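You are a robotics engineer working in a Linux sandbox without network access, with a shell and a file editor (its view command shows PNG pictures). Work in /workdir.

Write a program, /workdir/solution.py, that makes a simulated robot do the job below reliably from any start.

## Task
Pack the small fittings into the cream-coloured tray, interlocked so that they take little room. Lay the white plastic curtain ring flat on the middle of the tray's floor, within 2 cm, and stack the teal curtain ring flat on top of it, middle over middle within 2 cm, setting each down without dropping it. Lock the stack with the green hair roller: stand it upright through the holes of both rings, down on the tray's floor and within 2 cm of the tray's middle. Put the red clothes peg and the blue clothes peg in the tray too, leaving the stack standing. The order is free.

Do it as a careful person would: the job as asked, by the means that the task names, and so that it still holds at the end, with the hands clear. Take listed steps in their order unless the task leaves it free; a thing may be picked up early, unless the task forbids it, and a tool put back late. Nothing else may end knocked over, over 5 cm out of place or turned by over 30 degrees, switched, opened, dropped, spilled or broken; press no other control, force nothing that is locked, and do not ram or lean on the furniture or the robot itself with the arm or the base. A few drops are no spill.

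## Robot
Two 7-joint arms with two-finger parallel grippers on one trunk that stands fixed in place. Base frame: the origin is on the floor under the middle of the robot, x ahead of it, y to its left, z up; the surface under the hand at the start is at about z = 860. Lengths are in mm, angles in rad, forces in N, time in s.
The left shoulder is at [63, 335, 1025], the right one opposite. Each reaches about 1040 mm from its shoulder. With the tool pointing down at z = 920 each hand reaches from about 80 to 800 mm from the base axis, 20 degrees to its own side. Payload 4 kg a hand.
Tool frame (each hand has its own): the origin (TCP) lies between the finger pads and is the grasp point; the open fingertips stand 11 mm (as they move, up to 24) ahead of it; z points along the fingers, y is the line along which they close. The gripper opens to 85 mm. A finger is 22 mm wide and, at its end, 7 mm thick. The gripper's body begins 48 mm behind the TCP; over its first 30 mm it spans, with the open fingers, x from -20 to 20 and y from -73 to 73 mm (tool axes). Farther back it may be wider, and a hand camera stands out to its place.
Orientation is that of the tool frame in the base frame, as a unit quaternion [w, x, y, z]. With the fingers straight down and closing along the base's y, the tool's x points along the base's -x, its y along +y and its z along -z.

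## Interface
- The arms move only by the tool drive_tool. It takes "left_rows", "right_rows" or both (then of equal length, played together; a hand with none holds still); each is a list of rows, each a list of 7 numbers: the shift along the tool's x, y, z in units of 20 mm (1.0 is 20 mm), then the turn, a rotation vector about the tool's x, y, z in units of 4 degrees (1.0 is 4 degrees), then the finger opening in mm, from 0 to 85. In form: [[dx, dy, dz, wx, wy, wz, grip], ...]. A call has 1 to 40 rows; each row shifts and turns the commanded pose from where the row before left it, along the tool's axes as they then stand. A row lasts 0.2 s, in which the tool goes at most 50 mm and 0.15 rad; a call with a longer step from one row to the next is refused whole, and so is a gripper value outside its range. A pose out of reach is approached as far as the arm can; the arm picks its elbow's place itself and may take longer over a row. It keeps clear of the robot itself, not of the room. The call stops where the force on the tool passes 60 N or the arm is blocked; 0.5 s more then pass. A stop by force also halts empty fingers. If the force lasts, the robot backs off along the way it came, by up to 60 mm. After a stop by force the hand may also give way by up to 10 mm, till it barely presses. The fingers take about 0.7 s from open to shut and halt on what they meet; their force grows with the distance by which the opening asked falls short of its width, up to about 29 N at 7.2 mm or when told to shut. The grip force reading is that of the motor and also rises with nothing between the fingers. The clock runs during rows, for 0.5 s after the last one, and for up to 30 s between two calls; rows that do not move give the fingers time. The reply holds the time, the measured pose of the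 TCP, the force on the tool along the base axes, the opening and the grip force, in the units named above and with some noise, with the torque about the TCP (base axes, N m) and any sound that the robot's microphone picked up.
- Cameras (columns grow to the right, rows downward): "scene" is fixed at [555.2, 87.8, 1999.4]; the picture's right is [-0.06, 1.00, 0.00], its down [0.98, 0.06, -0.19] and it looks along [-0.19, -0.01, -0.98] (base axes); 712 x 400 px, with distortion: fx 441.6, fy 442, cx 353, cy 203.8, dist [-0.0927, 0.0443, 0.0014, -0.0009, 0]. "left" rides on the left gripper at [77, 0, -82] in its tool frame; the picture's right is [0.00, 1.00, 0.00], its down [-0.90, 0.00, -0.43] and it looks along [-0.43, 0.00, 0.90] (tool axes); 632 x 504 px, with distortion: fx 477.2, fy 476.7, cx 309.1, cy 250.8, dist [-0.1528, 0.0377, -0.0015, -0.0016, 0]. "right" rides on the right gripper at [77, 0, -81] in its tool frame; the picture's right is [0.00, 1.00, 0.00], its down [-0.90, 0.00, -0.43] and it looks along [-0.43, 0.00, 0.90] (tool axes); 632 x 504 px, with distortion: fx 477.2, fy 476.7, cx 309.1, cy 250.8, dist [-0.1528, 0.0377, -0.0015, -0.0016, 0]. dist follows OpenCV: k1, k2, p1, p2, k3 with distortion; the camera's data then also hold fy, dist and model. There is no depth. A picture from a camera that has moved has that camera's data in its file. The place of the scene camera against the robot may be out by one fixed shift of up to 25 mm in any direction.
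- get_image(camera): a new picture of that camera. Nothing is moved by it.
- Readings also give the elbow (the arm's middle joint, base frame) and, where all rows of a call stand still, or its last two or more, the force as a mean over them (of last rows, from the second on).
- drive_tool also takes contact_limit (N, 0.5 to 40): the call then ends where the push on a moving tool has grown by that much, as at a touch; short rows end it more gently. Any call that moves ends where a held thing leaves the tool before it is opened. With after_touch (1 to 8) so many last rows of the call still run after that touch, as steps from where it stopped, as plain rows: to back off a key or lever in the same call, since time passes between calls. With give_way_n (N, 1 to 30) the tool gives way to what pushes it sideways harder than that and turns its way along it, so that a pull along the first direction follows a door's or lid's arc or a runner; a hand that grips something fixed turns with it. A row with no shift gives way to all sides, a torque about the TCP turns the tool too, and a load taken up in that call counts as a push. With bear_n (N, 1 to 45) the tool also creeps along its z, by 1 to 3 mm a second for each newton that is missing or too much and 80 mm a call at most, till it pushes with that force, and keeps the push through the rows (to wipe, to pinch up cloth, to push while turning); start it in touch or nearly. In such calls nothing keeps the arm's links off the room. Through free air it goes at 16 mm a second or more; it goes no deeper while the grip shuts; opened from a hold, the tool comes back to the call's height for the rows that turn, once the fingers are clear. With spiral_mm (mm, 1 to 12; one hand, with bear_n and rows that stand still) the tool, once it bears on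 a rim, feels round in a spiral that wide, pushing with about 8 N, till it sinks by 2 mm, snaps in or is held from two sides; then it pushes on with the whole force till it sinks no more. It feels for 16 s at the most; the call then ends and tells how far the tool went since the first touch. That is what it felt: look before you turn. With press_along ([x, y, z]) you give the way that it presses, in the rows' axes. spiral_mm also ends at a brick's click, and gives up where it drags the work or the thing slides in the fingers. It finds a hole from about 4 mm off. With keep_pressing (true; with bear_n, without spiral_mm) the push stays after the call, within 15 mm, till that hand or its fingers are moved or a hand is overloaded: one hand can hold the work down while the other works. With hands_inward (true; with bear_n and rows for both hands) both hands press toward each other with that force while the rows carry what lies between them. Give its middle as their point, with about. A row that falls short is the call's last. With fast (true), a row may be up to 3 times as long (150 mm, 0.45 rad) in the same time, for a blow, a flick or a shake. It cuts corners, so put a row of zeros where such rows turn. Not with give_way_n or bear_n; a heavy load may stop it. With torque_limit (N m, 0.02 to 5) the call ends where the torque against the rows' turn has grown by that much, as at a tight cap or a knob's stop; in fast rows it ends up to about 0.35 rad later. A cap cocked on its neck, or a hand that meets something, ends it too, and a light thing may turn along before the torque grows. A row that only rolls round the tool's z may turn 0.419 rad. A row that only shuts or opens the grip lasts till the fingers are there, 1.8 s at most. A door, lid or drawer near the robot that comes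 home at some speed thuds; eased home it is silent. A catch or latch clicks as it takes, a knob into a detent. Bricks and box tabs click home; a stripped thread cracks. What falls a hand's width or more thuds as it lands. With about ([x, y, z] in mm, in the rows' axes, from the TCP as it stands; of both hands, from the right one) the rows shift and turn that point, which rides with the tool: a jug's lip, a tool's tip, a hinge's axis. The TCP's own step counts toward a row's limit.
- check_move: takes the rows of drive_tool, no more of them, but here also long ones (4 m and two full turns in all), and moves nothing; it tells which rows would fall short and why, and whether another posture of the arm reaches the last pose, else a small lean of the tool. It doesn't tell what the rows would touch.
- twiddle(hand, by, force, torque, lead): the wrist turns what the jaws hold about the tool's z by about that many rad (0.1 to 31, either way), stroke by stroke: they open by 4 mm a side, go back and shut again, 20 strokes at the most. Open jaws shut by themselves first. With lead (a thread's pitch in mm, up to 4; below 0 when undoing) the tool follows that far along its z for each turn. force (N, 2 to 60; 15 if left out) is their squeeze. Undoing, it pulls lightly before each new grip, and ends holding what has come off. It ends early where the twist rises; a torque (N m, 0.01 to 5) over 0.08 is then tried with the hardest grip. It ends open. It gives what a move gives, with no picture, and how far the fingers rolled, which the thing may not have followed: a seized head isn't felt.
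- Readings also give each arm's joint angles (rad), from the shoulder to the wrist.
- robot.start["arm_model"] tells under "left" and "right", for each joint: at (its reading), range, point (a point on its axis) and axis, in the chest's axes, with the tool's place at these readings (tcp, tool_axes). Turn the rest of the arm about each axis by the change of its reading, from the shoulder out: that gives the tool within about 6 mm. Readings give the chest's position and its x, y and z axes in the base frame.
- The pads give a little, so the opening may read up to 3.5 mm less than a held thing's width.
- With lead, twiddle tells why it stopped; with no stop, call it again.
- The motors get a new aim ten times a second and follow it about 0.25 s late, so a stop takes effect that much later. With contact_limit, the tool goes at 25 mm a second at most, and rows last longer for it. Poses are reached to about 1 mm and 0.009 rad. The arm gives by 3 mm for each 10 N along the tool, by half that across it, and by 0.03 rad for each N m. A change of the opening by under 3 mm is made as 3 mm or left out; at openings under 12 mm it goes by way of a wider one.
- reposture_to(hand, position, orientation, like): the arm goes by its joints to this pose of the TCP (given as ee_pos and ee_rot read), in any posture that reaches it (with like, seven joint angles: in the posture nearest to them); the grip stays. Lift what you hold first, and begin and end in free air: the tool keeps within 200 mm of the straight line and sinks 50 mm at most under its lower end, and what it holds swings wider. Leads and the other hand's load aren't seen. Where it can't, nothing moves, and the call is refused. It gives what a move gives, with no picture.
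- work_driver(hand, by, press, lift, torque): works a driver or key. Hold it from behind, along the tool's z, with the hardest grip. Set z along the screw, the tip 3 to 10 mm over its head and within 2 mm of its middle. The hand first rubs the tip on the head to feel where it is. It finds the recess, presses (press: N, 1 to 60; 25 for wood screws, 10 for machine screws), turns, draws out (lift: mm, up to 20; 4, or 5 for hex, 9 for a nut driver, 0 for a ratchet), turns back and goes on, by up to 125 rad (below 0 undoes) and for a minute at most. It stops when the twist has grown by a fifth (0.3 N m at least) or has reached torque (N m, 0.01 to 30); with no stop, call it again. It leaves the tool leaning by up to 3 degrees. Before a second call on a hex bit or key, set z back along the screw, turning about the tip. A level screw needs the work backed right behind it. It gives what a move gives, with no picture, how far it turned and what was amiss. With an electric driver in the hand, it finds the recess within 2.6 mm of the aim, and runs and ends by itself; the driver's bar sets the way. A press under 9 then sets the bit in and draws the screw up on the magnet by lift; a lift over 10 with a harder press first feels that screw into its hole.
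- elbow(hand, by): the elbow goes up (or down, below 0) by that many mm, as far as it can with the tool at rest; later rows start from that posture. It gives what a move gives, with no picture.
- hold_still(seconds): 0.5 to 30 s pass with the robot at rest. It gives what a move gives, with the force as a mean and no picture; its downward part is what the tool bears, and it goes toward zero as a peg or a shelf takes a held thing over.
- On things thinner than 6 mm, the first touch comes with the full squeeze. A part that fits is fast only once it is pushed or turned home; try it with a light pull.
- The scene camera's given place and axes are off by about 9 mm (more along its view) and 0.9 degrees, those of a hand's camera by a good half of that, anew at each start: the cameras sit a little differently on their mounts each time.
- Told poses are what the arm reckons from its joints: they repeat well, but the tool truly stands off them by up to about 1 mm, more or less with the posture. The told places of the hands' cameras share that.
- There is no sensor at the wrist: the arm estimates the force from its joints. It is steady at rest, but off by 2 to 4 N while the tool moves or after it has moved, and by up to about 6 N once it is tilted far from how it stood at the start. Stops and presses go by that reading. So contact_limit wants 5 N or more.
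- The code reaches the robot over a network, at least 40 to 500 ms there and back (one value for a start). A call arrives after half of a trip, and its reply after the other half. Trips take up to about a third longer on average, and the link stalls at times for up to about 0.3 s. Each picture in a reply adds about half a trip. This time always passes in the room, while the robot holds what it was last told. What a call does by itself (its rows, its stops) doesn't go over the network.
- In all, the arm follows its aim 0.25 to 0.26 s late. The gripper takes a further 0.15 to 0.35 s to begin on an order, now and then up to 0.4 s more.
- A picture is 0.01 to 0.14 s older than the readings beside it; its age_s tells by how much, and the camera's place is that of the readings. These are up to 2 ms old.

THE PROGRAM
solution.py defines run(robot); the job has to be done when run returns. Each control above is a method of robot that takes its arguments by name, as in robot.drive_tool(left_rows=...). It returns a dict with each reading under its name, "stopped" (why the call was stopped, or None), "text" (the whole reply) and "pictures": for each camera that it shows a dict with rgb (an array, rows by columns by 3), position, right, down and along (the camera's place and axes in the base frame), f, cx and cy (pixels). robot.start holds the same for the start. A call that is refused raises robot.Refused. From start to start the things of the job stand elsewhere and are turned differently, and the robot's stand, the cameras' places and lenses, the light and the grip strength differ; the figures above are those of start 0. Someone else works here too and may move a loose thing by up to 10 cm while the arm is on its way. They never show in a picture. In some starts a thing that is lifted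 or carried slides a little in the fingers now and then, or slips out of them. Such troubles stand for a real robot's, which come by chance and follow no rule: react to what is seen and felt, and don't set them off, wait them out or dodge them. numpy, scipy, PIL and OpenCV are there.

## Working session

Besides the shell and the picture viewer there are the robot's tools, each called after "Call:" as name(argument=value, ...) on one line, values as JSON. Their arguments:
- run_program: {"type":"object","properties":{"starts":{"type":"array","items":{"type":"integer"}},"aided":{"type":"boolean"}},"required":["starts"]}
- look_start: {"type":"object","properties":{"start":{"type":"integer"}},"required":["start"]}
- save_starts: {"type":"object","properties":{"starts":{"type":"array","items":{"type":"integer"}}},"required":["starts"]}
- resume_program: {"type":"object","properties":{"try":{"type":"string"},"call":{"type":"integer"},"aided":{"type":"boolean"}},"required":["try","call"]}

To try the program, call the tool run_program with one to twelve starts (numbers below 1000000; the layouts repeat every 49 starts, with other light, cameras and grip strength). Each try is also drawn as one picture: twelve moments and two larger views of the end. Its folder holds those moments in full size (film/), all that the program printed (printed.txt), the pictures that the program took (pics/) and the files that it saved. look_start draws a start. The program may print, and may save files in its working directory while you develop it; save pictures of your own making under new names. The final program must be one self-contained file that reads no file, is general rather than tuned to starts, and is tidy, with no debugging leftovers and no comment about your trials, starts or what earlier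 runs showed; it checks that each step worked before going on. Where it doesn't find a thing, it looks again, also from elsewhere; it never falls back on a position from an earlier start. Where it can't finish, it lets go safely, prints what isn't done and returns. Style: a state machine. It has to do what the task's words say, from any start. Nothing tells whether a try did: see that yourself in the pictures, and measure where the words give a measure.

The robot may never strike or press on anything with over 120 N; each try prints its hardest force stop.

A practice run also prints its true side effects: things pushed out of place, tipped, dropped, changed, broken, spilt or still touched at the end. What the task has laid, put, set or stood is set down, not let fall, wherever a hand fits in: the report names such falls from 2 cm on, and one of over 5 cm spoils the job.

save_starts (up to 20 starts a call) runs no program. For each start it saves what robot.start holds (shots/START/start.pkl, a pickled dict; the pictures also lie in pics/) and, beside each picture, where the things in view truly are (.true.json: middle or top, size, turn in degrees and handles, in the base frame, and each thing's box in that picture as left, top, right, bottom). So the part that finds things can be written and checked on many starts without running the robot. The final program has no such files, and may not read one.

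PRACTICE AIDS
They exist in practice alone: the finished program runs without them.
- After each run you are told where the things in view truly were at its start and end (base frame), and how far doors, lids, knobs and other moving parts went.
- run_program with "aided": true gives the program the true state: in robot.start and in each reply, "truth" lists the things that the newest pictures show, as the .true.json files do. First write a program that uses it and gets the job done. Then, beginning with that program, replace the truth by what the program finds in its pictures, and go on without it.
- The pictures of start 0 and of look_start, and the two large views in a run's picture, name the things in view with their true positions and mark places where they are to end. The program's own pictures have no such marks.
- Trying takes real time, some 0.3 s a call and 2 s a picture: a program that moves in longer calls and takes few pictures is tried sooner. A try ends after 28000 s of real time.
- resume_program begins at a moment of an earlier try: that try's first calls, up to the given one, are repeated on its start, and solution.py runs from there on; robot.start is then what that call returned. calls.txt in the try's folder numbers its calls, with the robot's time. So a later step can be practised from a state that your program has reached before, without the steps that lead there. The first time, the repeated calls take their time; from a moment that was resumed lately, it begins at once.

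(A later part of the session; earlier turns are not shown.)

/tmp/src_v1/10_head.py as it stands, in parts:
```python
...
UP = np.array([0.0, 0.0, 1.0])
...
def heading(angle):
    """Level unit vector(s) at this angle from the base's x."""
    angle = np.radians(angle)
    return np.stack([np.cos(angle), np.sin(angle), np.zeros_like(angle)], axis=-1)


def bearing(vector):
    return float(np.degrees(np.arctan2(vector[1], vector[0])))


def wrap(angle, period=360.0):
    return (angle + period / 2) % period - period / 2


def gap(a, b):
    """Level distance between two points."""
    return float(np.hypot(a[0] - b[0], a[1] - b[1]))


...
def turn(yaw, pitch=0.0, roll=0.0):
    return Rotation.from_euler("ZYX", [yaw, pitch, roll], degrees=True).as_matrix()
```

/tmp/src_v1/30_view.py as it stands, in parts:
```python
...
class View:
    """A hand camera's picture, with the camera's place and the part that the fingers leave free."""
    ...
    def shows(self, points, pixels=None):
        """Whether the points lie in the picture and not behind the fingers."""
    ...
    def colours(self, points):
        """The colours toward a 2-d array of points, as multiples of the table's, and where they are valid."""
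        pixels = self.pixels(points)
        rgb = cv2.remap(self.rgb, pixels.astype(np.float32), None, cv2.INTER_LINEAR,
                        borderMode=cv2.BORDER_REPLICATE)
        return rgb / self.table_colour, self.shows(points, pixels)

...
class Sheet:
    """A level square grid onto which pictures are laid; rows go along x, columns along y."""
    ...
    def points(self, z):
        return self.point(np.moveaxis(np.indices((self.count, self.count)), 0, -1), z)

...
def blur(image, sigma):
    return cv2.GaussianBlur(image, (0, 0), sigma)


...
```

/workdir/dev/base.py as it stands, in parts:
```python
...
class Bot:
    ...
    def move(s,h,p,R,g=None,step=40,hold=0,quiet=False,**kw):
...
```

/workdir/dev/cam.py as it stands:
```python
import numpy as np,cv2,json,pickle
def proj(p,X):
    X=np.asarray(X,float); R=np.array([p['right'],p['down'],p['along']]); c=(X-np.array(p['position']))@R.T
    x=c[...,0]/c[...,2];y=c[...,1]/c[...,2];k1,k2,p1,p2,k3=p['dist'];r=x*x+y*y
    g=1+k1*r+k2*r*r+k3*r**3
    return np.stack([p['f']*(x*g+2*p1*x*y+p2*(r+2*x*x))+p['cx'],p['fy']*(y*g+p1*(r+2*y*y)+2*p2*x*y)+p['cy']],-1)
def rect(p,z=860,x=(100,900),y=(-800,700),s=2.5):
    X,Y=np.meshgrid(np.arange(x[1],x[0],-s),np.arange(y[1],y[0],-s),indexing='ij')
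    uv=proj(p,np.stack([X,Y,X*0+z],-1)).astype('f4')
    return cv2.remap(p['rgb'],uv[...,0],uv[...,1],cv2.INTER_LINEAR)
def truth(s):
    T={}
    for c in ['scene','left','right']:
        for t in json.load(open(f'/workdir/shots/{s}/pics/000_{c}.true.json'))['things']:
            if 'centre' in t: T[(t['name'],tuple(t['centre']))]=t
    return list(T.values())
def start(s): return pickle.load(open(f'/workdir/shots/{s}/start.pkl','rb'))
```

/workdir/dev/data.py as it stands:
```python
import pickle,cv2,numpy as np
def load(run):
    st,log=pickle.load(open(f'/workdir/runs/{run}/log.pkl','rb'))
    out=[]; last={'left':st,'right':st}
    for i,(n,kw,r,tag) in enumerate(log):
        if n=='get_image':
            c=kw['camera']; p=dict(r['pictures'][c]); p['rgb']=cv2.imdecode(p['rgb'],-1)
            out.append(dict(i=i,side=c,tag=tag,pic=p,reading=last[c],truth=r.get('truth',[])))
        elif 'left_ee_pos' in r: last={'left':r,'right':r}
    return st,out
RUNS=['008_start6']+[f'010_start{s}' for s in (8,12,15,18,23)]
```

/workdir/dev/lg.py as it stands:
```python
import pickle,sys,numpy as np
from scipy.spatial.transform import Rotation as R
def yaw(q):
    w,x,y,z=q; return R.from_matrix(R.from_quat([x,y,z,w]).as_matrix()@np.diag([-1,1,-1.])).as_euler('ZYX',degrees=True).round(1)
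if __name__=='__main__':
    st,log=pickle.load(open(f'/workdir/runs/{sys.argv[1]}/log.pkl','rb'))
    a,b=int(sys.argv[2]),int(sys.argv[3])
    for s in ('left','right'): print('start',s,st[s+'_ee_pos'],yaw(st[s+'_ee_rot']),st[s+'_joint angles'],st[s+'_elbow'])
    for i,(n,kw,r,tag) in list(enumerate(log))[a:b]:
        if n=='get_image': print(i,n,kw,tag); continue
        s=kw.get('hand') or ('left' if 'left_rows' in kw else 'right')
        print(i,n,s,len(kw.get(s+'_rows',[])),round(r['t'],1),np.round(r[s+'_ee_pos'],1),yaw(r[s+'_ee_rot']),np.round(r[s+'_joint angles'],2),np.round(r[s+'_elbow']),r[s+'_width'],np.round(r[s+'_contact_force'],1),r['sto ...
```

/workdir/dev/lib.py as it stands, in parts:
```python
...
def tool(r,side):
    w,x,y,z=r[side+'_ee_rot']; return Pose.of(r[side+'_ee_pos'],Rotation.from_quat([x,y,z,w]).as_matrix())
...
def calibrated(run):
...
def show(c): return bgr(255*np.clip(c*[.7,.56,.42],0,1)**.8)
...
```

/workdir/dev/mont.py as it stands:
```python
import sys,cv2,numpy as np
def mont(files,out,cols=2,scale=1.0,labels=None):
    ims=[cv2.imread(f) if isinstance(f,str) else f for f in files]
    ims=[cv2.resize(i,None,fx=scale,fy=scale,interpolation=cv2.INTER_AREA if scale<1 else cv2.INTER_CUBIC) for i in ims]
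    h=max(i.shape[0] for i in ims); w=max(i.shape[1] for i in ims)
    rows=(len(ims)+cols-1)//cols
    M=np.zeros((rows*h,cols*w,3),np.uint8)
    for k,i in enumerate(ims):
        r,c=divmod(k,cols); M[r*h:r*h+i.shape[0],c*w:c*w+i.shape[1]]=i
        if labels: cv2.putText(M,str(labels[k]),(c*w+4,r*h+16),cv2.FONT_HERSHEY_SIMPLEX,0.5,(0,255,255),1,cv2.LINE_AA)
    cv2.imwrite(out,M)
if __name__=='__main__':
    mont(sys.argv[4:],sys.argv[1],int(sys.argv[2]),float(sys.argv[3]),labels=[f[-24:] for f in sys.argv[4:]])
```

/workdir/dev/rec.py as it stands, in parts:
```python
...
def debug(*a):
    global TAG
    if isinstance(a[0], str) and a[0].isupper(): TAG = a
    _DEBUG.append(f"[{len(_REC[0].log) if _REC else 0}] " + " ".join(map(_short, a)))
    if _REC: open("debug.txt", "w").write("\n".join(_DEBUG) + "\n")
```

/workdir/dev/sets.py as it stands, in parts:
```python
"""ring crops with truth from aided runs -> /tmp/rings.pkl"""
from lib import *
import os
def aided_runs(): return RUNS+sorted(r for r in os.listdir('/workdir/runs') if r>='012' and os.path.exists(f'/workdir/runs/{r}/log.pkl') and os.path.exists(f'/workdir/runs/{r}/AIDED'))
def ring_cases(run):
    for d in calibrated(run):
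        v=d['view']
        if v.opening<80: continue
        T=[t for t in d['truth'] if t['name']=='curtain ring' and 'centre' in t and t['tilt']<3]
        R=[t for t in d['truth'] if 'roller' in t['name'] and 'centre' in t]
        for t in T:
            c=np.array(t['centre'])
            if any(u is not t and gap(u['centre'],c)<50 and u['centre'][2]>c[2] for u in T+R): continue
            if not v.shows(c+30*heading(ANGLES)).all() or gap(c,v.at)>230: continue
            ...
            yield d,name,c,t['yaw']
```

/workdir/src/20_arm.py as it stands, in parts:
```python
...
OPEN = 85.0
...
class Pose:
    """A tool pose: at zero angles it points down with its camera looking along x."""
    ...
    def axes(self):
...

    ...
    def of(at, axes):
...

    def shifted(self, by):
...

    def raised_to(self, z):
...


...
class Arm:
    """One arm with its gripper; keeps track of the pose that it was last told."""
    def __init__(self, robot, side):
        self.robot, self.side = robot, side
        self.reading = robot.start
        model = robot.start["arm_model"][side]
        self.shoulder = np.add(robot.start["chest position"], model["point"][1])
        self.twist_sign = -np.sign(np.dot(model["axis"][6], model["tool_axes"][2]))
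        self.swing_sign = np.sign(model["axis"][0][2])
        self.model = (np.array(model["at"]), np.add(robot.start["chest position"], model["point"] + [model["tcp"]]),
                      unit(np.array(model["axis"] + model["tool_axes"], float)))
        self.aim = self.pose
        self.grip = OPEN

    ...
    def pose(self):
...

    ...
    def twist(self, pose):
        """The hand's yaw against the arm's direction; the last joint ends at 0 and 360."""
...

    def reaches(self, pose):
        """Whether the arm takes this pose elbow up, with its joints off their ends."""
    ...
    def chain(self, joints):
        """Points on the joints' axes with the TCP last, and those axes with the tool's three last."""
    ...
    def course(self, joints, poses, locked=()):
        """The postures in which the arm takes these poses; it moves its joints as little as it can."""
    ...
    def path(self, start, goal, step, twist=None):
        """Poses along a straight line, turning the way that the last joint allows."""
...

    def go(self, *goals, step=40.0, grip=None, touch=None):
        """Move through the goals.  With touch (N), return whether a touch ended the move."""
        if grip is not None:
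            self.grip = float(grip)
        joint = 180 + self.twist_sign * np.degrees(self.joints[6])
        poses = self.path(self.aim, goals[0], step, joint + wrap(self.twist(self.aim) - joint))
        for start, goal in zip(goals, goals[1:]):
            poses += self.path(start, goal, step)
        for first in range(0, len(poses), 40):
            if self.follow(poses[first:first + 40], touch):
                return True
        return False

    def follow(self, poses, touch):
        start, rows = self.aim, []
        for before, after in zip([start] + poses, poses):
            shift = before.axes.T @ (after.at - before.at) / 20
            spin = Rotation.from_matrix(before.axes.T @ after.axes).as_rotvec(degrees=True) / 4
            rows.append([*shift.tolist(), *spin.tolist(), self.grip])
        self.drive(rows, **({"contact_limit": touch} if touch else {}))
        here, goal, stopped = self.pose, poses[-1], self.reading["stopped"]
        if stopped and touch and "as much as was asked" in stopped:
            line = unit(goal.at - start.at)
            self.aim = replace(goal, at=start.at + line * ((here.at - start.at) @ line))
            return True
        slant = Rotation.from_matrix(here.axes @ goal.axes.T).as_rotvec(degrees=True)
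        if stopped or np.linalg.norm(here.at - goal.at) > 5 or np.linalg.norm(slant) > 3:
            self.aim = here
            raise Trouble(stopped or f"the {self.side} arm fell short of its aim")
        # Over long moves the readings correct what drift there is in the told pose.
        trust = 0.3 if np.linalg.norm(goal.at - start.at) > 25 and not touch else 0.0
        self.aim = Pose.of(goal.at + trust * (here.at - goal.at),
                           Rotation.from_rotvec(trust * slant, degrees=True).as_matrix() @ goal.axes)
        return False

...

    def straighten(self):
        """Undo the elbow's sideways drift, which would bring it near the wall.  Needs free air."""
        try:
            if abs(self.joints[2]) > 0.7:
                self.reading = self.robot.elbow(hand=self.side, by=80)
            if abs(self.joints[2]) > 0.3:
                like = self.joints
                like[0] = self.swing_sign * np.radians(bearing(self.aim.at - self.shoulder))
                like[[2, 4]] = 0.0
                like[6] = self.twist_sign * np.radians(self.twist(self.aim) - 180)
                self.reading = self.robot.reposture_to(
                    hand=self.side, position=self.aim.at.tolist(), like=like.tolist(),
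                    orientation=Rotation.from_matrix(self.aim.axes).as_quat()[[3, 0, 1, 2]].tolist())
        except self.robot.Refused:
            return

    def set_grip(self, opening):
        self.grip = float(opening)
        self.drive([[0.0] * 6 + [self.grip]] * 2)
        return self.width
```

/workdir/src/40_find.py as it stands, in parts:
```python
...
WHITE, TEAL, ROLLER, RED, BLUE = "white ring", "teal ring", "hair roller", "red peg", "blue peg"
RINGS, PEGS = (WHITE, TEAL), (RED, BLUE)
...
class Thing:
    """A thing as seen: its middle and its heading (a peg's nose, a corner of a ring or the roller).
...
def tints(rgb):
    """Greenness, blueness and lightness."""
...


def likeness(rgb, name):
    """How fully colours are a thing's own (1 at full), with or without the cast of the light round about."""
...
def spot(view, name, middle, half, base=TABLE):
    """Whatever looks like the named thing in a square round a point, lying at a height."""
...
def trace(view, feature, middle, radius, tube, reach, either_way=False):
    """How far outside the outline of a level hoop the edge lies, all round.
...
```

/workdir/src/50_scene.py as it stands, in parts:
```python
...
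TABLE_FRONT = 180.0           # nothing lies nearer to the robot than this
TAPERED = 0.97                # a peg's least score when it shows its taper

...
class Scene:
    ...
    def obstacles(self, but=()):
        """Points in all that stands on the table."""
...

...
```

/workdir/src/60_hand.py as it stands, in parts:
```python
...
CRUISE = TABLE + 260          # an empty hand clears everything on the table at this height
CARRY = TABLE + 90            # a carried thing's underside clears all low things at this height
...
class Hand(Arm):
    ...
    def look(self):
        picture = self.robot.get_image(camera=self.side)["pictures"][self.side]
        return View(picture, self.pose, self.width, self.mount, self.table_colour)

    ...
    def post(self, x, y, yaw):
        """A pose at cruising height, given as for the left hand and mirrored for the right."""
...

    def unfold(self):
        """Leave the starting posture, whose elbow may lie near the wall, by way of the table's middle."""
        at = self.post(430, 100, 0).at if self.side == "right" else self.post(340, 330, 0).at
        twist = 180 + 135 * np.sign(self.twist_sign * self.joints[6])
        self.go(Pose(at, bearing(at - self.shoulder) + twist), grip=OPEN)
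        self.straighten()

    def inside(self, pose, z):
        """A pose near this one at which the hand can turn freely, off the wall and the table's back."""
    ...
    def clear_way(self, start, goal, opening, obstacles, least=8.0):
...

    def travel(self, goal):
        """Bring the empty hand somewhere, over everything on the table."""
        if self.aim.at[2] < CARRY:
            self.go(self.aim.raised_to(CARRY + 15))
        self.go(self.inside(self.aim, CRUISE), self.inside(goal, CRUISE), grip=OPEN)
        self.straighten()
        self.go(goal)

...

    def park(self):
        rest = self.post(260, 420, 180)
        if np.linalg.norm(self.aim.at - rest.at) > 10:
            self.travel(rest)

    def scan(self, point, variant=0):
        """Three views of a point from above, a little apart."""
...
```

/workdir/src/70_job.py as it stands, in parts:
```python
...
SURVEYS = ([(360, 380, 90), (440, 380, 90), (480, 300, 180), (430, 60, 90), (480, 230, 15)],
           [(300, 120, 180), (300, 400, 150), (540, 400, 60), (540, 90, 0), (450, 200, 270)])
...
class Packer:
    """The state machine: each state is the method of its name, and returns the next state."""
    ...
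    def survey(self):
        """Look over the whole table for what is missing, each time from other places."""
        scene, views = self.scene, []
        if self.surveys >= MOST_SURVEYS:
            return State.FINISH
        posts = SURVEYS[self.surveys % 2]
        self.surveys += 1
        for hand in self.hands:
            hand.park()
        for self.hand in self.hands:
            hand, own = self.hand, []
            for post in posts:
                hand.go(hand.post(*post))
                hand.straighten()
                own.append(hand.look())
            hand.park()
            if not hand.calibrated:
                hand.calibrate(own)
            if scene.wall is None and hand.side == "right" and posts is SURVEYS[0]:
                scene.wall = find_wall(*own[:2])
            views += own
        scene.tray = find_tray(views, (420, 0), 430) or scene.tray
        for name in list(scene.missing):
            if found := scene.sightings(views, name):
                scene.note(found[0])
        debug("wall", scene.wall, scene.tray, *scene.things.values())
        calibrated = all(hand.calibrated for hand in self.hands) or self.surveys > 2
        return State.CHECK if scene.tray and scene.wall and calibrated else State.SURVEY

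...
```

Call:
run_program(starts=[3])

```text
start 3: the program ran to its end; ended at 90 s after 42 calls; force stops 0; side effects: none; picture: runs/014_start3/film.png
truly, at the start (base frame, mm): curtain ring middle [512.0, -554.0, 866.0], turned -154.0 degrees; sorting tray top [509.0, -80.0, 864.0], turned -155.0 degrees; curtain ring middle [544.0, 120.0, 866.0], turned 111.0 degrees; hair roller middle [354.0, -66.0, 891.0], turned -27.0 degrees; clothes peg middle [330.0, -333.0, 866.0], turned 112.0 degrees; sorting tray middle [509.0, -80.0, 882.0], turned -155.0 degrees; clothes peg middle [345.0, -508.0, 866.0], turned -74.0 degrees; peg jaw middle [353.0, -508.0, 866.0], turned to -0.0 degrees (shut 0.0, open 18.0); peg jaw middle [322.0, -335.0, 866.0], turned to -0.0 degrees (shut 0.0, open 18.0); rechargeable battery middle [680.0, -89.0, 885.0], turned -90.0 degrees; rechargeable battery middle [700.0, -57.0, 885.0], turned -90.0 degrees; bath sponge middle [630.0, -300.0, 876.0]; rechargeable battery middle [680.0, -153.0, 885.0], turned -90.0 degrees; rechargeable battery middle [700.0, -121.0, 885.0], turned -90.0 degrees; wax tin middle [670.0, 200.0, 895.0], turned -90.0 degrees; electric toothbrush middle [750.0, -180.0, 971.0], turned -90.0 degrees
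truly, at the end (base frame, mm): curtain ring middle [512.0, -554.0, 866.0], turned -154.0 degrees; sorting tray top [509.0, -80.0, 864.0], turned -155.0 degrees; curtain ring middle [544.0, 120.0, 866.0], turned 111.0 degrees; hair roller middle [354.0, -66.0, 891.0], turned -27.0 degrees; clothes peg middle [330.0, -333.0, 866.0], turned 112.0 degrees; sorting tray middle [509.0, -80.0, 882.0], turned -155.0 degrees; clothes peg middle [345.0, -508.0, 866.0], turned -74.0 degrees; rechargeable battery middle [680.0, -89.0, 885.0], turned -90.0 degrees; rechargeable battery middle [680.0, -153.0, 885.0], turned -90.0 degrees; rechargeable battery middle [700.0, -121.0, 885.0], turned -90.0 degrees; rechargeable battery middle [700.0, -57.0, 885.0], turned -90.0 degrees; bath sponge middle [630.0, -300.0, 876.0]; electric toothbrush middle [750.0, -180.0, 971.0], turned -90.0 degrees; peg jaw middle [322.0, -335.0, 866.0], turned to -0.0 degrees (shut 0.0, open 18.0); battery charger switch middle [832.0, -44.0, 880.0], turned to 0.0 degrees (shut 0.0, open 20.0); wax tin middle [670.0, 200.0, 895.0], turned -90.0 degrees
truly, parts that move: peg jaw turns from 0 (shut) to 18 (open) degrees: -0 at the start, -0 to -0 on the way, -0 at the end; peg jaw turns from 0 (shut) to 18 (open) degrees: -0 at the start, -0 to -0 on the way, -0 at the end; peg jaw turns from 0 (shut) to 18 (open) degrees: -0 at the start, -0 to -0 on the way, -0 at the end; battery charger switch turns from 0 (shut) to 20 (open) degrees: 0 at the start, 0 to 0 on the way, 0 at the end
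(330, -190, 1120)
[0.23, -0.02, -0.23] [-0.34, -0.01, -0.8] [0.23, -0.02, -0.23] 2.4 1 [-0.6 -0.2  0.4]
[0.23, -0.02, -0.23] [0.06, -0.01, -0.4] [0.23, -0.02, -0.23] 1.3 0 [-0.5 -0.2  0.4]
[0.23, -0.02, -0.23] [0.47, -0.02, 0.0] [0.23, -0.02, -0.23] 1.4 0 [-0.5 -0.2  0.4]
[0.23, -0.02, -0.23] [0.89, -0.04, 0.4] [0.65, -0.03, 0.18] 2.6 1 [-0.5 -0.3  0.4]
(360, -190, 1120)
[0.62, 0.04, 0.2] [-0.3, 0.08, -0.8] [-0.29, 0.08, -0.79] 3.4 3 [ 0.2 -0.2 -0.3]
[-0.29, 0.08, -0.79] [0.06, 0.06, -0.4] [0.06, 0.06, -0.39] 2.0 1 [ 0.2  0.2 -0.3]
[0.06, 0.06, -0.39] [0.43, 0.04, 0.0] [0.25, 0.05, -0.2] 1.8 1 [ 0.3  0.  -0.3]
[0.25, 0.05, -0.2] [0.81, 0.03, 0.4] [0.74, 0.03, 0.33] 2.5 1 [ 0.2  0.  -0.4]
(400, -170, 1120)
[0.47, 0.15, 0.04] [-0.19, 0.22, -0.8] [-0.19, 0.22, -0.8] 2.9 7 [ 0.2  0.1 -0.2]
[-0.19, 0.22, -0.8] [0.11, 0.17, -0.4] [0.1, 0.17, -0.42] 2.0 2 [0.2 0.3 0. ]
[0.1, 0.17, -0.42] [0.44, 0.15, 0.0] [0.4, 0.15, -0.04] 1.8 1 [ 0.4  0.1 -0.4]
[0.4, 0.15, -0.04] [0.77, 0.15, 0.4] [0.7, 0.14, 0.31] 1.9 2 [ 0.5  0.1 -0.4]
(300, -290, 1120)
[0.17, -0.18, 0.0] [-0.96, -0.26, -0.8] [-0.9, -0.24, -0.77] 3.5 8 [ 0.  -0.2  0.2]
[-0.9, -0.24, -0.77] [-0.35, -0.18, -0.4] [-0.37, -0.18, -0.41] 2.2 3 [-0.2 -0.1  0.5]
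[-0.37, -0.18, -0.41] [0.16, -0.17, -0.0] [0.12, -0.17, -0.03] 2.4 1 [-0.4  0.2 -0.2]
[0.12, -0.17, -0.03] [0.68, -0.2, 0.4] [0.64, -0.2, 0.37] 2.1 2 [-0.3 -0.1  0. ]
(500, -100, 1000)
[0.49, 0.48, 0.01] [0.03, 0.61, -0.8] [0.04, 0.6, -0.78] 2.8 15 [-0.2  0.2  0.1]
[0.04, 0.6, -0.78] [0.24, 0.52, -0.4] [0.26, 0.52, -0.37] 2.0 4 [-0.6  0.1  0.3]
[0.26, 0.52, -0.37] [0.48, 0.48, 0.0] [0.47, 0.48, -0.01] 1.8 3 [-0.1  0.   0.1]
[0.47, 0.48, -0.01] [0.73, 0.49, 0.4] [0.73, 0.5, 0.41] 1.9 3 [-0.4 -0.2 -0.3]
: [499.6, -100.2, 999.7]
right_ee_rot: [0.001, 0.966, -0.258, -0.002]
right_contact_force: [-2.0, -0.8, -0.6]
right_wrist_torque: [0.24, -0.29, -0.1]
right_width: 85.2
right_finger_force: 0.1
right_joint angles: [0.73, 0.496, 0.407, 1.382, -0.197, 1.307, -0.836]
right_elbow: [215.1, -199.0, 1393.9]
chest position: [-0.0, -0.0, 1024.7]
chest axes: [[1.0, 0.0, 0.0], [0.0, 1.0, 0.0], [0.0, 0.0, 1.0]]
```

```bash
cd /workdir; python3 - <<'EOF'
p='src/20_arm.py'; s=open(p).read()
a=s.index('    def go(self, *goals'); b=s.index('    def follow(self')
s=s[:a]+'''    def way_to(self, goal, step=40.0):
        joint = 180 + self.twist_sign * np.degrees(self.joints[6])
        return self.path(self.aim, goal, step, joint + wrap(self.twist(self.aim) - joint))

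    def go(self, goal, step=40.0, grip=None, touch=None):
        """Move straight to a pose.  With touch (N), return whether a touch ended the move."""
        if grip is not None:
            self.grip = float(grip)
        poses = self.way_to(goal, step)
        return any(self.follow(poses[first:first + 40], touch) for first in range(0, len(poses), 40))

'''+s[b:]
a=s.index('    def straighten(self'); b=s.index('    def set_grip(self')
s=s[:a]+'''    def swivelled(self, angle):
        """The posture with the tool where it is and the third joint, which swings the elbow, at this angle."""
        joints = self.joints
        joints[[0, 2, 4]] = self.swing_sign * np.radians(bearing(self.aim.at - self.shoulder)) + angle, angle, 0.0
        joints[6] = self.twist_sign * np.radians(self.twist(self.aim) - 180)
        return self.course(joints, [self.aim] * 6, locked=[2])[-1]

    def take_posture(self, joints):
        """Swing the elbow over; the tool strays a little meanwhile, so this needs free air."""
        try:
            if abs(self.joints[2]) > 1.0:
                self.reading = self.robot.elbow(hand=self.side, by=80)
            self.reading = self.robot.reposture_to(
                hand=self.side, position=self.aim.at.tolist(), like=joints.tolist(),
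                orientation=Rotation.from_matrix(self.aim.axes).as_quat()[[3, 0, 1, 2]].tolist())
        except self.robot.Refused:
            return

'''+s[b:]
s=s.replace('''        self.model = (np''','''        self.joint_ends = np.array(model["range"])[:, 1]
        self.model = (np''')
open(p,'w').write(s)

p='src/60_hand.py'; s=open(p).read()
s=s.replace('''        self.go(Pose(at, bearing(at - self.shoulder) + twist), grip=OPEN)
        self.straighten()
''','''        self.go(Pose(at, bearing(at - self.shoulder) + twist), grip=OPEN)
''')
a=s.index('    def travel(self'); b=s.index('    def park(self')
s=s[:a]+'''    def elbow_course(self, joints, poses):
        """On the way from a posture: the elbow's room at each pose, and how awkward the way is for the arm."""
        postures = self.course(joints, poses)
        room = self.scene.elbow_room(np.array([self.chain(posture)[0][3] for posture in postures]))
        past_end = (np.abs(postures) - self.joint_ends + 0.1).max()
        swivel = np.abs(postures[:, 2])
        return room, 0.1 * max(-room.min(), 0) + 10 * max(past_end, 0) + 0.5 * swivel.max() + swivel[-1]

    def roam(self, goal, step=40.0):
        """Go a long way through free air, first setting the elbow, which drifts aside as the hand turns."""
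        for _ in range(3):
            poses = self.way_to(goal, 20.0)
            room, awkward = self.elbow_course(self.joints, poses)
            if awkward > 0.5 or room.min() < 0:
                best = min((self.swivelled(angle) for angle in (0, 0.3, -0.3, 0.6, -0.6, 0.9, -0.9)),
                           key=lambda posture: self.elbow_course(posture, poses)[1])
                if self.elbow_course(best, poses)[1] < awkward - 0.3:
                    self.take_posture(best)
                    room, awkward = self.elbow_course(self.joints, poses)
            debug("elbow", room.min(), awkward)
            if room.min() > -8:
                break
            self.go(poses[np.argmax(room < -8)], step)
        self.go(goal, step)

    def travel(self, goal):
        """Bring the empty hand somewhere, over everything on the table."""
        if self.aim.at[2] < CARRY:
            self.go(self.aim.raised_to(CARRY + 15))
        self.go(self.inside(self.aim, CRUISE), grip=OPEN)
        self.roam(self.inside(goal, CRUISE))
        self.roam(goal)

    def shift(self, goal):
        """Bring the empty hand to a pose nearby, directly if the way is clear."""
        if gap(self.aim.at, goal.at) < 130 and self.elbow_course(self.joints, self.way_to(goal))[1] < 1.0 and \\
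                self.clear_way(self.aim, goal, OPEN, self.scene.obstacles()):
            self.go(goal, grip=OPEN)
        else:
            self.travel(goal)

    def carry(self, goal):
        """Bring a held thing somewhere low over the table's front, where nothing tall stands."""
        z = max(self.aim.at[2], goal.at[2])
        self.go(self.inside(self.aim, z), 30.0)
        self.roam(self.inside(goal, z), 30.0)
        self.roam(goal, 30.0)

'''+s[b:]
open(p,'w').write(s)

p='src/50_scene.py'; s=open(p).read()
s+='''
    def elbow_room(self, elbows):
        """How far elbows may yet go toward the wall, on which a cabinet hangs beside the robot."""
        wall = NEAREST_WALL if self.wall is None else self.wall
        return elbows[:, 1] - wall - np.interp(elbows[:, 0], (150, 230), (235, 130))
'''
s=s.replace('''TAPERED =''','''NEAREST_WALL = -590.0         # the y to reckon with till the wall on the right has been seen
TAPERED =''',1)
open(p,'w').write(s)
p='src/70_job.py'; s=open(p).read()
s=s.replace('''                hand.go(hand.post(*post))
                hand.straighten()
''','''                hand.roam(hand.post(*post))
''')
open(p,'w').write(s)
EOF
grep -n "\.go(" src/*.py | grep -E "\), [a-z]+\.|, goal" ; grep -n straighten src/*.py
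```

```text
(no output)
```

```bash
cd /workdir; cat > dev/fake.py <<'EOF'
"""kinematic stand-in for the robot"""
from lib import *
from cam import start
class Fake:
    class Refused(Exception): pass
    def __init__(s,n):
        s.start=start(n); s.r={k:v for k,v in s.start.items() if k!='pictures'}; s.r['stopped']=None
        s.arms={k:Arm(s,k) for k in ('left','right')}; s.aim={k:a.pose for k,a in s.arms.items()}; s.trace=[]; s.calls=0; s.reps=0; s.dev=[]
    def put(s,k,q,pose):
        a=s.arms[k]; p,ax=a.chain(q); s.trace.append((k,p[3],ax[3],q)); s.r=dict(s.r); s.aim[k]=pose
        s.r[k+'_joint angles']=list(q); s.r[k+'_ee_pos']=list(pose.at); s.r[k+'_ee_rot']=list(Rotation.from_matrix(pose.axes).as_quat()[[3,0,1,2]])
    def drive_tool(s,left_rows=None,right_rows=None,**kw):
        k='left' if left_rows else 'right'; s.calls+=1
        for r in left_rows or right_rows:
            p=s.aim[k]; n=Pose.of(p.at+p.axes@np.array(r[:3])*20,p.axes@Rotation.from_rotvec(np.array(r[3:6])*4,degrees=True).as_matrix())
            s.put(k,s.arms[k].course(np.array(s.r[k+'_joint angles']),[n,n])[-1],n)
        return s.r
    def glide(s,k,q):
        q0=np.array(s.r[k+'_joint angles']); s.dev.append((np.linalg.norm(s.arms[k].chain((q0+q)/2)[0][7]-s.aim[k].at),s.aim[k].at))
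        for t in np.linspace(0,1,6): s.put(k,q0+t*(q-q0),s.aim[k])
    def reposture_to(s,hand,position,like,orientation):
        s.calls+=1; s.reps+=1; a=s.arms[hand]; q=np.array(like)
        if np.linalg.norm(a.chain(q)[0][7]-position)>1: print('bad like',q)
        if np.linalg.norm(a.chain(q)[0][3]-a.chain(np.array(s.r[hand+'_joint angles']))[0][3])>12: s.glide(hand,q)
        return s.r
    def elbow(s,hand,by):
        a=s.arms[hand]; q=np.array(s.r[hand+'_joint angles']); s.calls+=1
        for _ in range(200):
            p,ax=a.chain(q); n=np.linalg.svd(np.c_[np.cross(ax[:7],p[7]-p[:7]),ax[:7]].T)[2][-1]
            c=max((q+.04*n,q-.04*n),key=lambda x:a.chain(x)[0][3][2])
            if a.chain(c)[0][3][2]<p[3][2]+.02: break
            q=a.course(c,[s.aim[hand]])[-1]; s.put(hand,q,s.aim[hand])
        return s.r
    def clearance(s,ox,oy):
        wall=-600+oy; out=[]
        for k,e,a,q in s.trace:
            if k=='right':
                h=e-65*a*np.sign(a[1]); out.append(min(np.hypot(max(h[0]-35-ox,0),max(h[1]-wall-112,0))-48,h[1]-wall-48))
        return min(out,default=999)
OFF=dict(enumerate([(50,-50),(50,-50),(0,0),(50,-100),(0,0),(0,-50),(0,-50),(0,0),(50,-50),(0,-50),(0,-50),(-50,-50),(-50,0),(0,-100),(0,-50),(0,-100),(0,0),(0,-100),(-50,-50),(50,-50),(0,0),(0,-50),(-50,0),(50,-50),(50,-100),(50,-50),(0,-50),(0,-50),(0,-50),(-50,0)]))
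EOF
cat > dev/t.py <<'EOF'
from fake import *
for n in range(30):
    R=Fake(n); P=Packer(R); R.put('right',np.array(R.r['right_joint angles']),R.aim['right']); c0=R.clearance(*OFF[n])
    for h in P.hands: h.unfold(); h.park()
    c1=R.clearance(*OFF[n]); R.trace=[]
    for h in P.hands:
        for post in SURVEYS[0]+SURVEYS[1]: h.roam(h.post(*post))
        h.park()
    Q=np.abs([t[3] for t in R.trace]).max(0)
    print(n,round(c0),round(c1),round(R.clearance(*OFF[n])),R.reps,round(max(d for d,_ in R.dev)),Q[[2,6]],end=' |\n' if n%3==2 else ' | ')
EOF
time dev/py dev/t.py
```

```text
0 135 88 64 12 15 [0.9  2.68] | 1 102 88 64 14 15 [0.9  2.68] | 2 108 43 16 13 15 [0.9  2.68] |
3 262 139 114 10 15 [0.9  2.68] | 4 171 42 14 13 15 [0.9  2.68] | 5 207 92 64 12 15 [0.9  2.68] |
6 96 92 67 13 15 [0.9  2.68] | 7 234 42 14 13 15 [0.9  2.68] | 8 79 79 64 12 15 [0.9  2.68] |
9 97 92 64 9 15 [0.9  2.68] | 10 111 92 64 11 15 [0.9  2.68] | 11 101 101 70 9 15 [0.9  2.68] |
12 104 56 34 10 15 [0.9  2.68] | 13 95 95 114 15 127 [0.9  2.68] | 14 137 91 68 11 15 [0.9  2.68] |
15 188 141 117 10 15 [0.9  2.68] | 16 86 42 14 13 15 [0.9  2.68] | 17 144 141 116 11 15 [0.9  2.68] |
18 47 47 70 13 17 [0.9  2.68] | 19 119 88 67 12 15 [0.9  2.68] | 20 189 42 14 13 15 [0.9  2.68] |
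21 112 92 64 11 15 [0.9  2.68] | 22 196 54 17 10 15 [0.9  2.68] | 23 99 89 67 11 15 [0.9  2.68] |
24 148 136 116 10 15 [0.9  2.68] | 25 53 53 64 11 127 [0.9  2.68] | 26 177 92 67 11 15 [0.9  2.68] |
27 12 12 64 15 17 [0.9  2.68] | 28 109 92 67 13 15 [0.9  2.68] | 29 85 56 25 9 15 [0.9  2.68] |
real	0m35.802s
user	0m35.571s
sys	0m0.177s
```

```bash
cd /workdir; dev/py dev/lg.py 012_start25 0 12 | cut -c1-150; sed -i 's/(150, 230), (235, 130)/(150, 230), (243, 135)/' src/50_scene.py
cat > dev/t.py <<'EOF'
from fake import *
rng=np.random.default_rng(1)
R=Fake(4); P=Packer(R); sc=P.scene; sc.wall=-589.; sc.tray=Thing('tray',np.array([400,-130,864.]),20.)
for h in P.hands: h.unfold(); h.park()
h=P.hands[1]; res=[]
def rand(z,x,y):
    while True:
        p=Pose(np.array([rng.uniform(*x),rng.uniform(*y),z]),rng.uniform(0,360),rng.choice([0,0,0,10,-10,20,-20]))
        if h.reaches(p) and h.reaches(p.shifted(UP*90)) and sc.room(p,40,np.empty((0,3)))>5: return p
for k in range(60):
    near=k%2
    g=rand(887,(220,330) if near else (220,700),(-560,-100) if near else (-560,150)); t=rand(891,(280,520),(-230,150))
    for name,f in (('scan',lambda:h.scan(g.at)),('travel',lambda:h.shift(g.shifted(UP*90))),('down',lambda:(h.go(g,5),h.go(g.shifted(UP*90)))),('carry',lambda:(h.carry(t.shifted(UP*86)),h.go(t,10),h.go(t.shifted(UP*86))))):
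        R.trace=[];R.dev=[];R.reps=0; h.look=lambda:None
        try: f()
        except Trouble as e: print(name,g.at,e); continue
        Q=np.abs([t[3] for t in R.trace]).max(0); c=R.clearance(0,0); dv=max(R.dev,key=lambda d:d[0],default=(0,0))
        res.append((c,R.reps,dv[0],Q[2],Q[5],Q[6]))
        if c<18 or dv[0]>18 or Q[6]>3 or Q[5]>2.02: print(k,name,g.at.round(),round(c),R.reps,round(dv[0]),np.round(dv[1]),Q[[2,5,6]])
res=np.array(res); print(res.min(0),res.mean(0),res.max(0))
EOF
time dev/py dev/t.py
```

```text
start left [440.6, 131.1, 1095.9] [0. 0. 0.] [0.079, 0.333, -0.585, 1.353, 0.182, 1.51, 2.494] [194.1, 325.9, 1424.0]
start right [363.5, -282.2, 1169.6] [-0.1  0.   0. ] [2.145, -0.62, 1.07, 1.501, 0.571, 1.911, 2.187] [197.1, -527.0, 1371.0]
0 drive_tool left 7 2.3 [ 339.2  330.4 1120.5] [44.   0.3 -0. ] [-0.34 -0.08 -0.3   1.69 -0.02  1.53  2.42] [  26.  324. 1444.] 85.2 [0.7 2.9 0.7] 
1 drive_tool left 19 7.0 [ 337.3  452.1 1119.7] [180.    0.2   0. ] [-0.53 -0.03 -0.11  1.65 -0.    1.52  0.43] [  47.  329. 1445.] 85.2 [-0.3  2.   1
2 drive_tool left 3 8.5 [ 259.5  420.  1119.4] [ 1.799e+02  5.000e-01 -1.000e-01] [-0.6  -0.23 -0.12  1.82 -0.03  1.55  0.48] [ -24.  279. 1434.] 85.2
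3 drive_tool right 6 10.7 [ 429.5  -99.8 1120.1] [-12.9   0.2   0.1] [ 2.89 -0.59  1.7   1.3   0.58  1.72  1.86] [ 284. -374. 1379.] 85.2 [ 0.5 -1.3 -
4 elbow right 0 12.8 [ 429.7  -99.6 1120. ] [-12.9   0.1   0.2] [ 3.05 -0.39  2.2   1.3   0.3   1.6   2.12] [ 215. -329. 1416.] 85.2 [ 1.1 -1.6 -1.5] 
5 reposture_to right 0 20.1 [ 429.8 -100.1 1120. ] [-12.9   0.2  -0.1] [ 0.58  0.29  0.04  1.27 -0.01  1.58  2.37] [ 165. -268. 1427.] 85.2 [ 0.4 -0.3
6 drive_tool right 24 25.8 [ 335.9 -456.5 1120. ] [-179.9    0.    -0.2] [ 0.09 -0.04  0.5   1.66  0.02  1.52  0.42] [  46. -337. 1445.] 85.2 [ 0.5 -0
7 reposture_to right 0 28.2 [ 336.  -456.  1120.1] [-1.797e+02  1.000e-01  0.000e+00] [-0.14 -0.04  0.28  1.66  0.01  1.52  0.43] [  46. -334. 1445.] 
8 drive_tool right 3 29.8 [ 259.6 -420.2 1119.5] [-179.7    0.2    0. ] [-0.13 -0.24  0.22  1.82  0.05  1.55  0.34] [ -41. -323. 1433.] 85.2 [ 1.5  0.
9 drive_tool left 12 33.0 [ 360.2  379.7 1120. ] [89.8  0.1  0.4] [-0.31 -0.01 -0.14  1.64 -0.    1.53  1.75] [  52.  333. 1446.] 85.2 [0.1 2.2 2.4] 
10 get_image {'camera': 'left'} ('SURVEY', None)
11 drive_tool left 2 35.7 [ 440.3  379.8 1119.9] [90.1  0.2  0. ] [-0.26  0.17 -0.16  1.44  0.02  1.54  1.68] [ 127.  354. 1440.] 85.2 [1.7 2.3 0.4] 
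31 scan [ 281. -304.  887.] 16 1 0 0 [0.26 1.6  2.33]
35 scan [ 296. -177.  887.] 16 2 1 [ 385.   10. 1120.] [0.3  1.62 1.56]
[15.52  0.    0.    0.    0.7   0.08] [100.61   0.38   0.89   0.31   1.4    1.7 ] [400.75   3.    16.22   1.22   1.91   2.84]
real	0m13.728s
user	0m13.834s
sys	0m0.072s
```

```bash
cd /workdir; cat > dev/t.py <<'EOF'
from sets import *
o=calibrated('013_start4'); c=np.array([261,-287,867.]); ims=[]
for d in o:
    v=d['view']
    if d['i']<232 and v.shows(c[None]).all():
        f=spot(v,BLUE,c,70); print(d['i'],d['side'][0],[(t.at[:2].round(),round(t.yaw),round(t.score,2)) for t in f],end='; ')
        sh=Sheet(c,55,.8); rgb,ok=v.colours(sh.points(867)); im=show(rgb*(.5+.5*ok[...,None])); lk=likeness(blur(v.colours(Sheet(c,110,.8).points(867))[0],.7),BLUE)[69:-69,69:-69]
        cv2.putText(im,str(d['i']),(2,12),0,.45,(0,255,0)); ims.append(np.vstack([im,cv2.cvtColor(np.uint8(255*np.clip(lk,0,1)),cv2.COLOR_GRAY2BGR)[:im.shape[0],:im.shape[1]]]))
print(len(ims)); ims=ims[:22]+[ims[0]*0]*(22-len(ims))
cv2.imwrite('view/a.png',np.vstack([np.hstack(ims[:11]),np.hstack(ims[11:])]))
EOF
dev/py dev/t.py
```

```text
26 r []; 29 r [(array([ 261., -287.]), 340, np.float64(1.18))]; 39 r [(array([ 260., -287.]), 341, np.float64(1.07))]; 41 r []; 43 r [(array([ 260., -286.]), 342, np.float64(1.01))]; 46 r []; 48 r []; 50 r []; 68 r []; 72 r []; 77 r []; 79 r []; 81 r []; 85 r []; 87 r [(array([ 263., -287.]), 341, np.float64(0.99))]; 89 r [(array([ 263., -287.]), 341, np.float64(0.98))]; 93 r [(array([ 261., -286.]), 340, np.float64(1.2))]; 95 r [(array([ 261., -287.]), 340, np.float64(1.18))]; 97 r [(array([ 261., -287.]), 340, np.float64(1.18))]; 100 r []; 102 r [(array([ 263., -287.]), 341, np.float64(0.98))]; 104 r []; 128 r []; 131 r []; 140 r []; 145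 r [(array([ 261., -287.]), 341, np.float64(1.06))]; 147 r []; 149 r [(array([ 261., -286.]), 342, np.float64(1.0))]; 169 r []; 172 r [(array([ 261., -286.]), 340, np.float64(1.19))]; 182 r [(array([ 261., -286.]), 341, np.float64(1.07))]; 184 r []; 186 r [(array([ 260., -286.]), 342, np.float64(1.0))]; 189 r []; 191 r []; 193 r []; 215 r []; 217 r []; 225 r []; 230 r [(array([ 261., -286.]), 341, np.float64(1.07))]; 40
```

View /workdir/view/a.png

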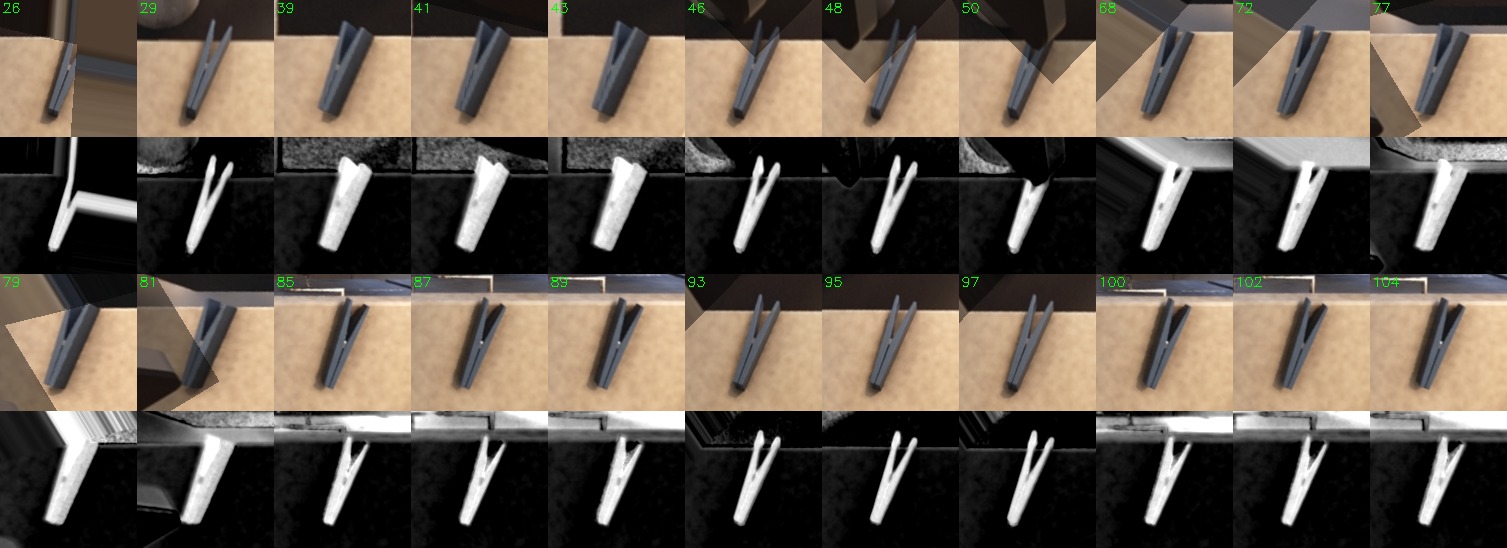

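```bash
cd /workdir; cat > dev/pegset.py <<'EOF'
"""views with the true pegs, thinned -> /tmp/pegs_RUN.pkl"""
from sets import *
def build():
  for run in aided_runs():
    f=f'/tmp/pegs_{run}.pkl'
    if run<'012' or os.path.exists(f): continue
    S=[]; keys=set()
    for d in calibrated(run):
        v=d['view']
        if v.opening<80: continue
        T=[t for t in d['truth'] if t['name']=='clothes peg' and 'centre' in t]
        key=(d['side'],tuple(np.round(v.tool.at/45)),round(v.tool.yaw/25),str([np.round(np.array(t['centre'])/10) for t in T]))
        if key in keys: continue
        keys.add(key); P=[]
        for t in T:
            c=np.array(t['centre']); pts=c+np.linspace(-25,25,11)[:,None]*heading(t['yaw'])+UP*5
            g=np.median(tints(v.colours(pts[None])[0])[0])
            P.append((RED if g<-.3 else BLUE,c,t['yaw'],bool(v.shows(c+np.array([[-40],[40]])*heading(t['yaw'])).all() and gap(c,v.at)<270)))
        w=copy(v); w.rgb=cv2.imencode('.png',np.uint8(v.rgb-8))[1]
        S.append((d['i'],{k:x for k,x in w.__dict__.items() if k!='tool'},(v.tool.at,v.tool.yaw,v.tool.pitch,v.tool.roll),P))
    pickle.dump(S,open(f,'wb'))
def pegviews():
    for f in sorted(glob.glob('/tmp/pegs_*.pkl')):
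        for i,dd,t,P in pickle.load(open(f,'rb')):
            v=View.__new__(View); v.__dict__.update(dd); v.rgb=cv2.imdecode(v.rgb,1).astype('f4')+8; v.tool=Pose(*t); yield f[10:-4],i,v,P
def evaluate(fn,false=True,least=.97):
    n={RED:[0,0],BLUE:[0,0]}; miss=[]; FP=[]; E=[]; SC=[]
    for run,i,v,P in pegviews():
        for name in PEGS:
            mine=[p for p in P if p[0]==name and p[3]]
            if not mine and not false: continue
            got=fn(v,name,v.spot(),330) if false else fn(v,name,mine[0][1],170)
            for _,c,y,_ in mine:
                n[name][1]+=1; g=[t for t in got if gap(t.at,c)<8]
                if g: SC.append(g[0].score)
                if g and g[0].score>least and abs(wrap(g[0].yaw-y))<8: n[name][0]+=1; E.append([*((g[0].at-c)@turn(y))[:2],wrap(g[0].yaw-y)])
                else: miss.append((run,i,name,v,c,round(g[0].score,2) if g else 0,round(wrap(g[0].yaw-y)) if g else 0))
            FP+=[(round(t.score,2),run,i,name,v,t.at) for t in got if t.at[0]>180 and all(gap(t.at,p[1])>20 for p in P)]
    FP.sort(key=lambda f:-f[0]); E=np.array(E)
    print(n,'err',E.mean(0),E.std(0),np.abs(E).max(0),'scores',np.percentile(SC,[1,5,25,50]),'FP',len(FP),[f[0] for f in FP[:8]])
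    return miss,FP
def sheet_of(items,f='view/a.png',per=12):
    ims=[]
    for v,c,txt in items[:per*4]:
        rgb,ok=v.colours(Sheet(c,55,.9).points(c[2])); im=show(rgb*(.5+.5*ok[...,None])); cv2.putText(im,txt,(1,10),0,.35,(0,255,0)); ims.append(im)
    ims+=[ims[0]*0]*(-len(ims)%per); cv2.imwrite(f,np.vstack([np.hstack(ims[k:k+per]) for k in range(0,len(ims),per)]))
EOF
cat > dev/t.py <<'EOF'
from pegset import *
build()
miss,FP=evaluate(spot)
sheet_of([(v,c,f'{run[9:]}.{i} {s} {dy}') for run,i,n,v,c,s,dy in miss]+[(v,c,f'FP {s} {n[0]}') for s,run,i,n,v,c in FP[:6]])
EOF
time dev/py dev/t.py
```

```text
{'red peg': [241, 248], 'blue peg': [207, 227]} err [ 0.65  4.01 -0.02] [1.91 1.62 0.55] [6.   7.76 2.06] scores [1.02 1.08 1.13 1.16] FP 26 [np.float64(0.99), np.float64(0.98), np.float64(0.93), np.float64(0.92), np.float64(0.92), np.float64(0.91), np.float64(0.91), np.float64(0.91)]
real	3m35.971s
user	3m18.886s
sys	0m23.505s
```

View /workdir/view/a.png

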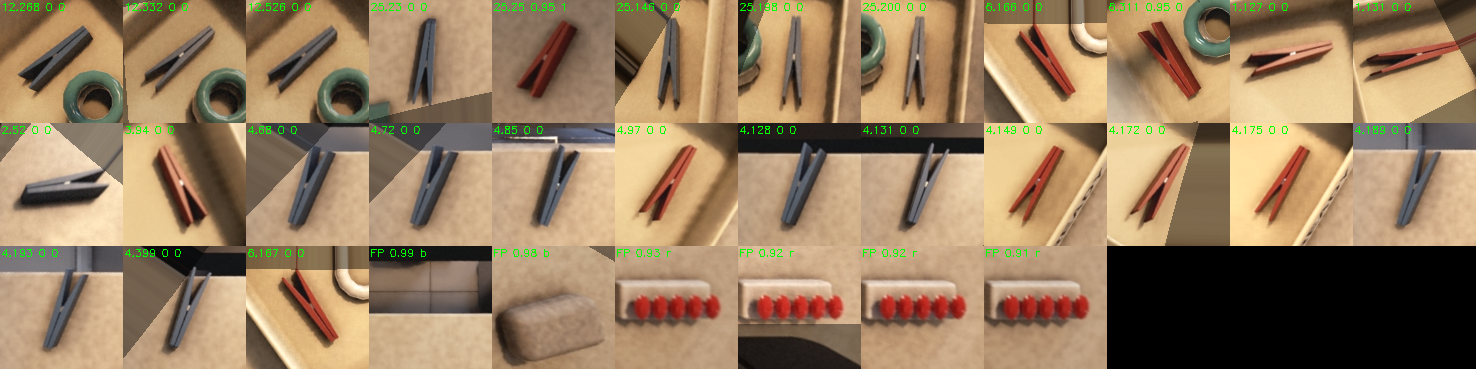

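```bash
cd /workdir; python3 - <<'EOF'
p='dev/pegset.py'; s=open(p).read()
s=s.replace("""            g=np.median(tints(v.colours(pts[None])[0])[0])
""","""            g=np.percentile(tints(v.colours(pts[None]+np.arange(-10,11)[:,None,None]*heading(t['yaw']+90))[0])[0],15)
""")
s=s.replace("if run<'012' or","if run<'012' or")
open(p,'w').write(s)
EOF
rm /tmp/pegs_*; cat > dev/t.py <<'EOF'
from pegset import *
build()
miss,FP=evaluate(spot,False)
ims=[]
for run,i,n,v,c,s,dy in miss[:24]:
    sh=Sheet(c,170,1.); rgb,ok=v.colours(sh.points(c[2])); lk=likeness(blur(rgb,.7),n)[110:-110,110:-110]; im=show(rgb*(.5+.5*ok[...,None]))[110:-110,110:-110].copy()
    cv2.putText(im,f'{run[9:]}.{i} {n[0]}',(1,10),0,.35,(0,255,0))
    ims.append(np.vstack([im,cv2.cvtColor(np.uint8(255*np.clip(lk,0,1)),cv2.COLOR_GRAY2BGR)]))
ims+=[ims[0]*0]*(24-len(ims)); cv2.imwrite('view/a.png',np.vstack([np.hstack(ims[:12]),np.hstack(ims[12:])]))
EOF
time dev/py dev/t.py
```

```text
{'red peg': [245, 252], 'blue peg': [207, 223]} err [ 0.68  4.02 -0.01] [1.89 1.62 0.57] [6.12 7.77 2.09] scores [1.02 1.08 1.13 1.16] FP 2 [np.float64(0.89), np.float64(0.83)]
real	0m44.639s
user	0m40.801s
sys	0m3.417s
```

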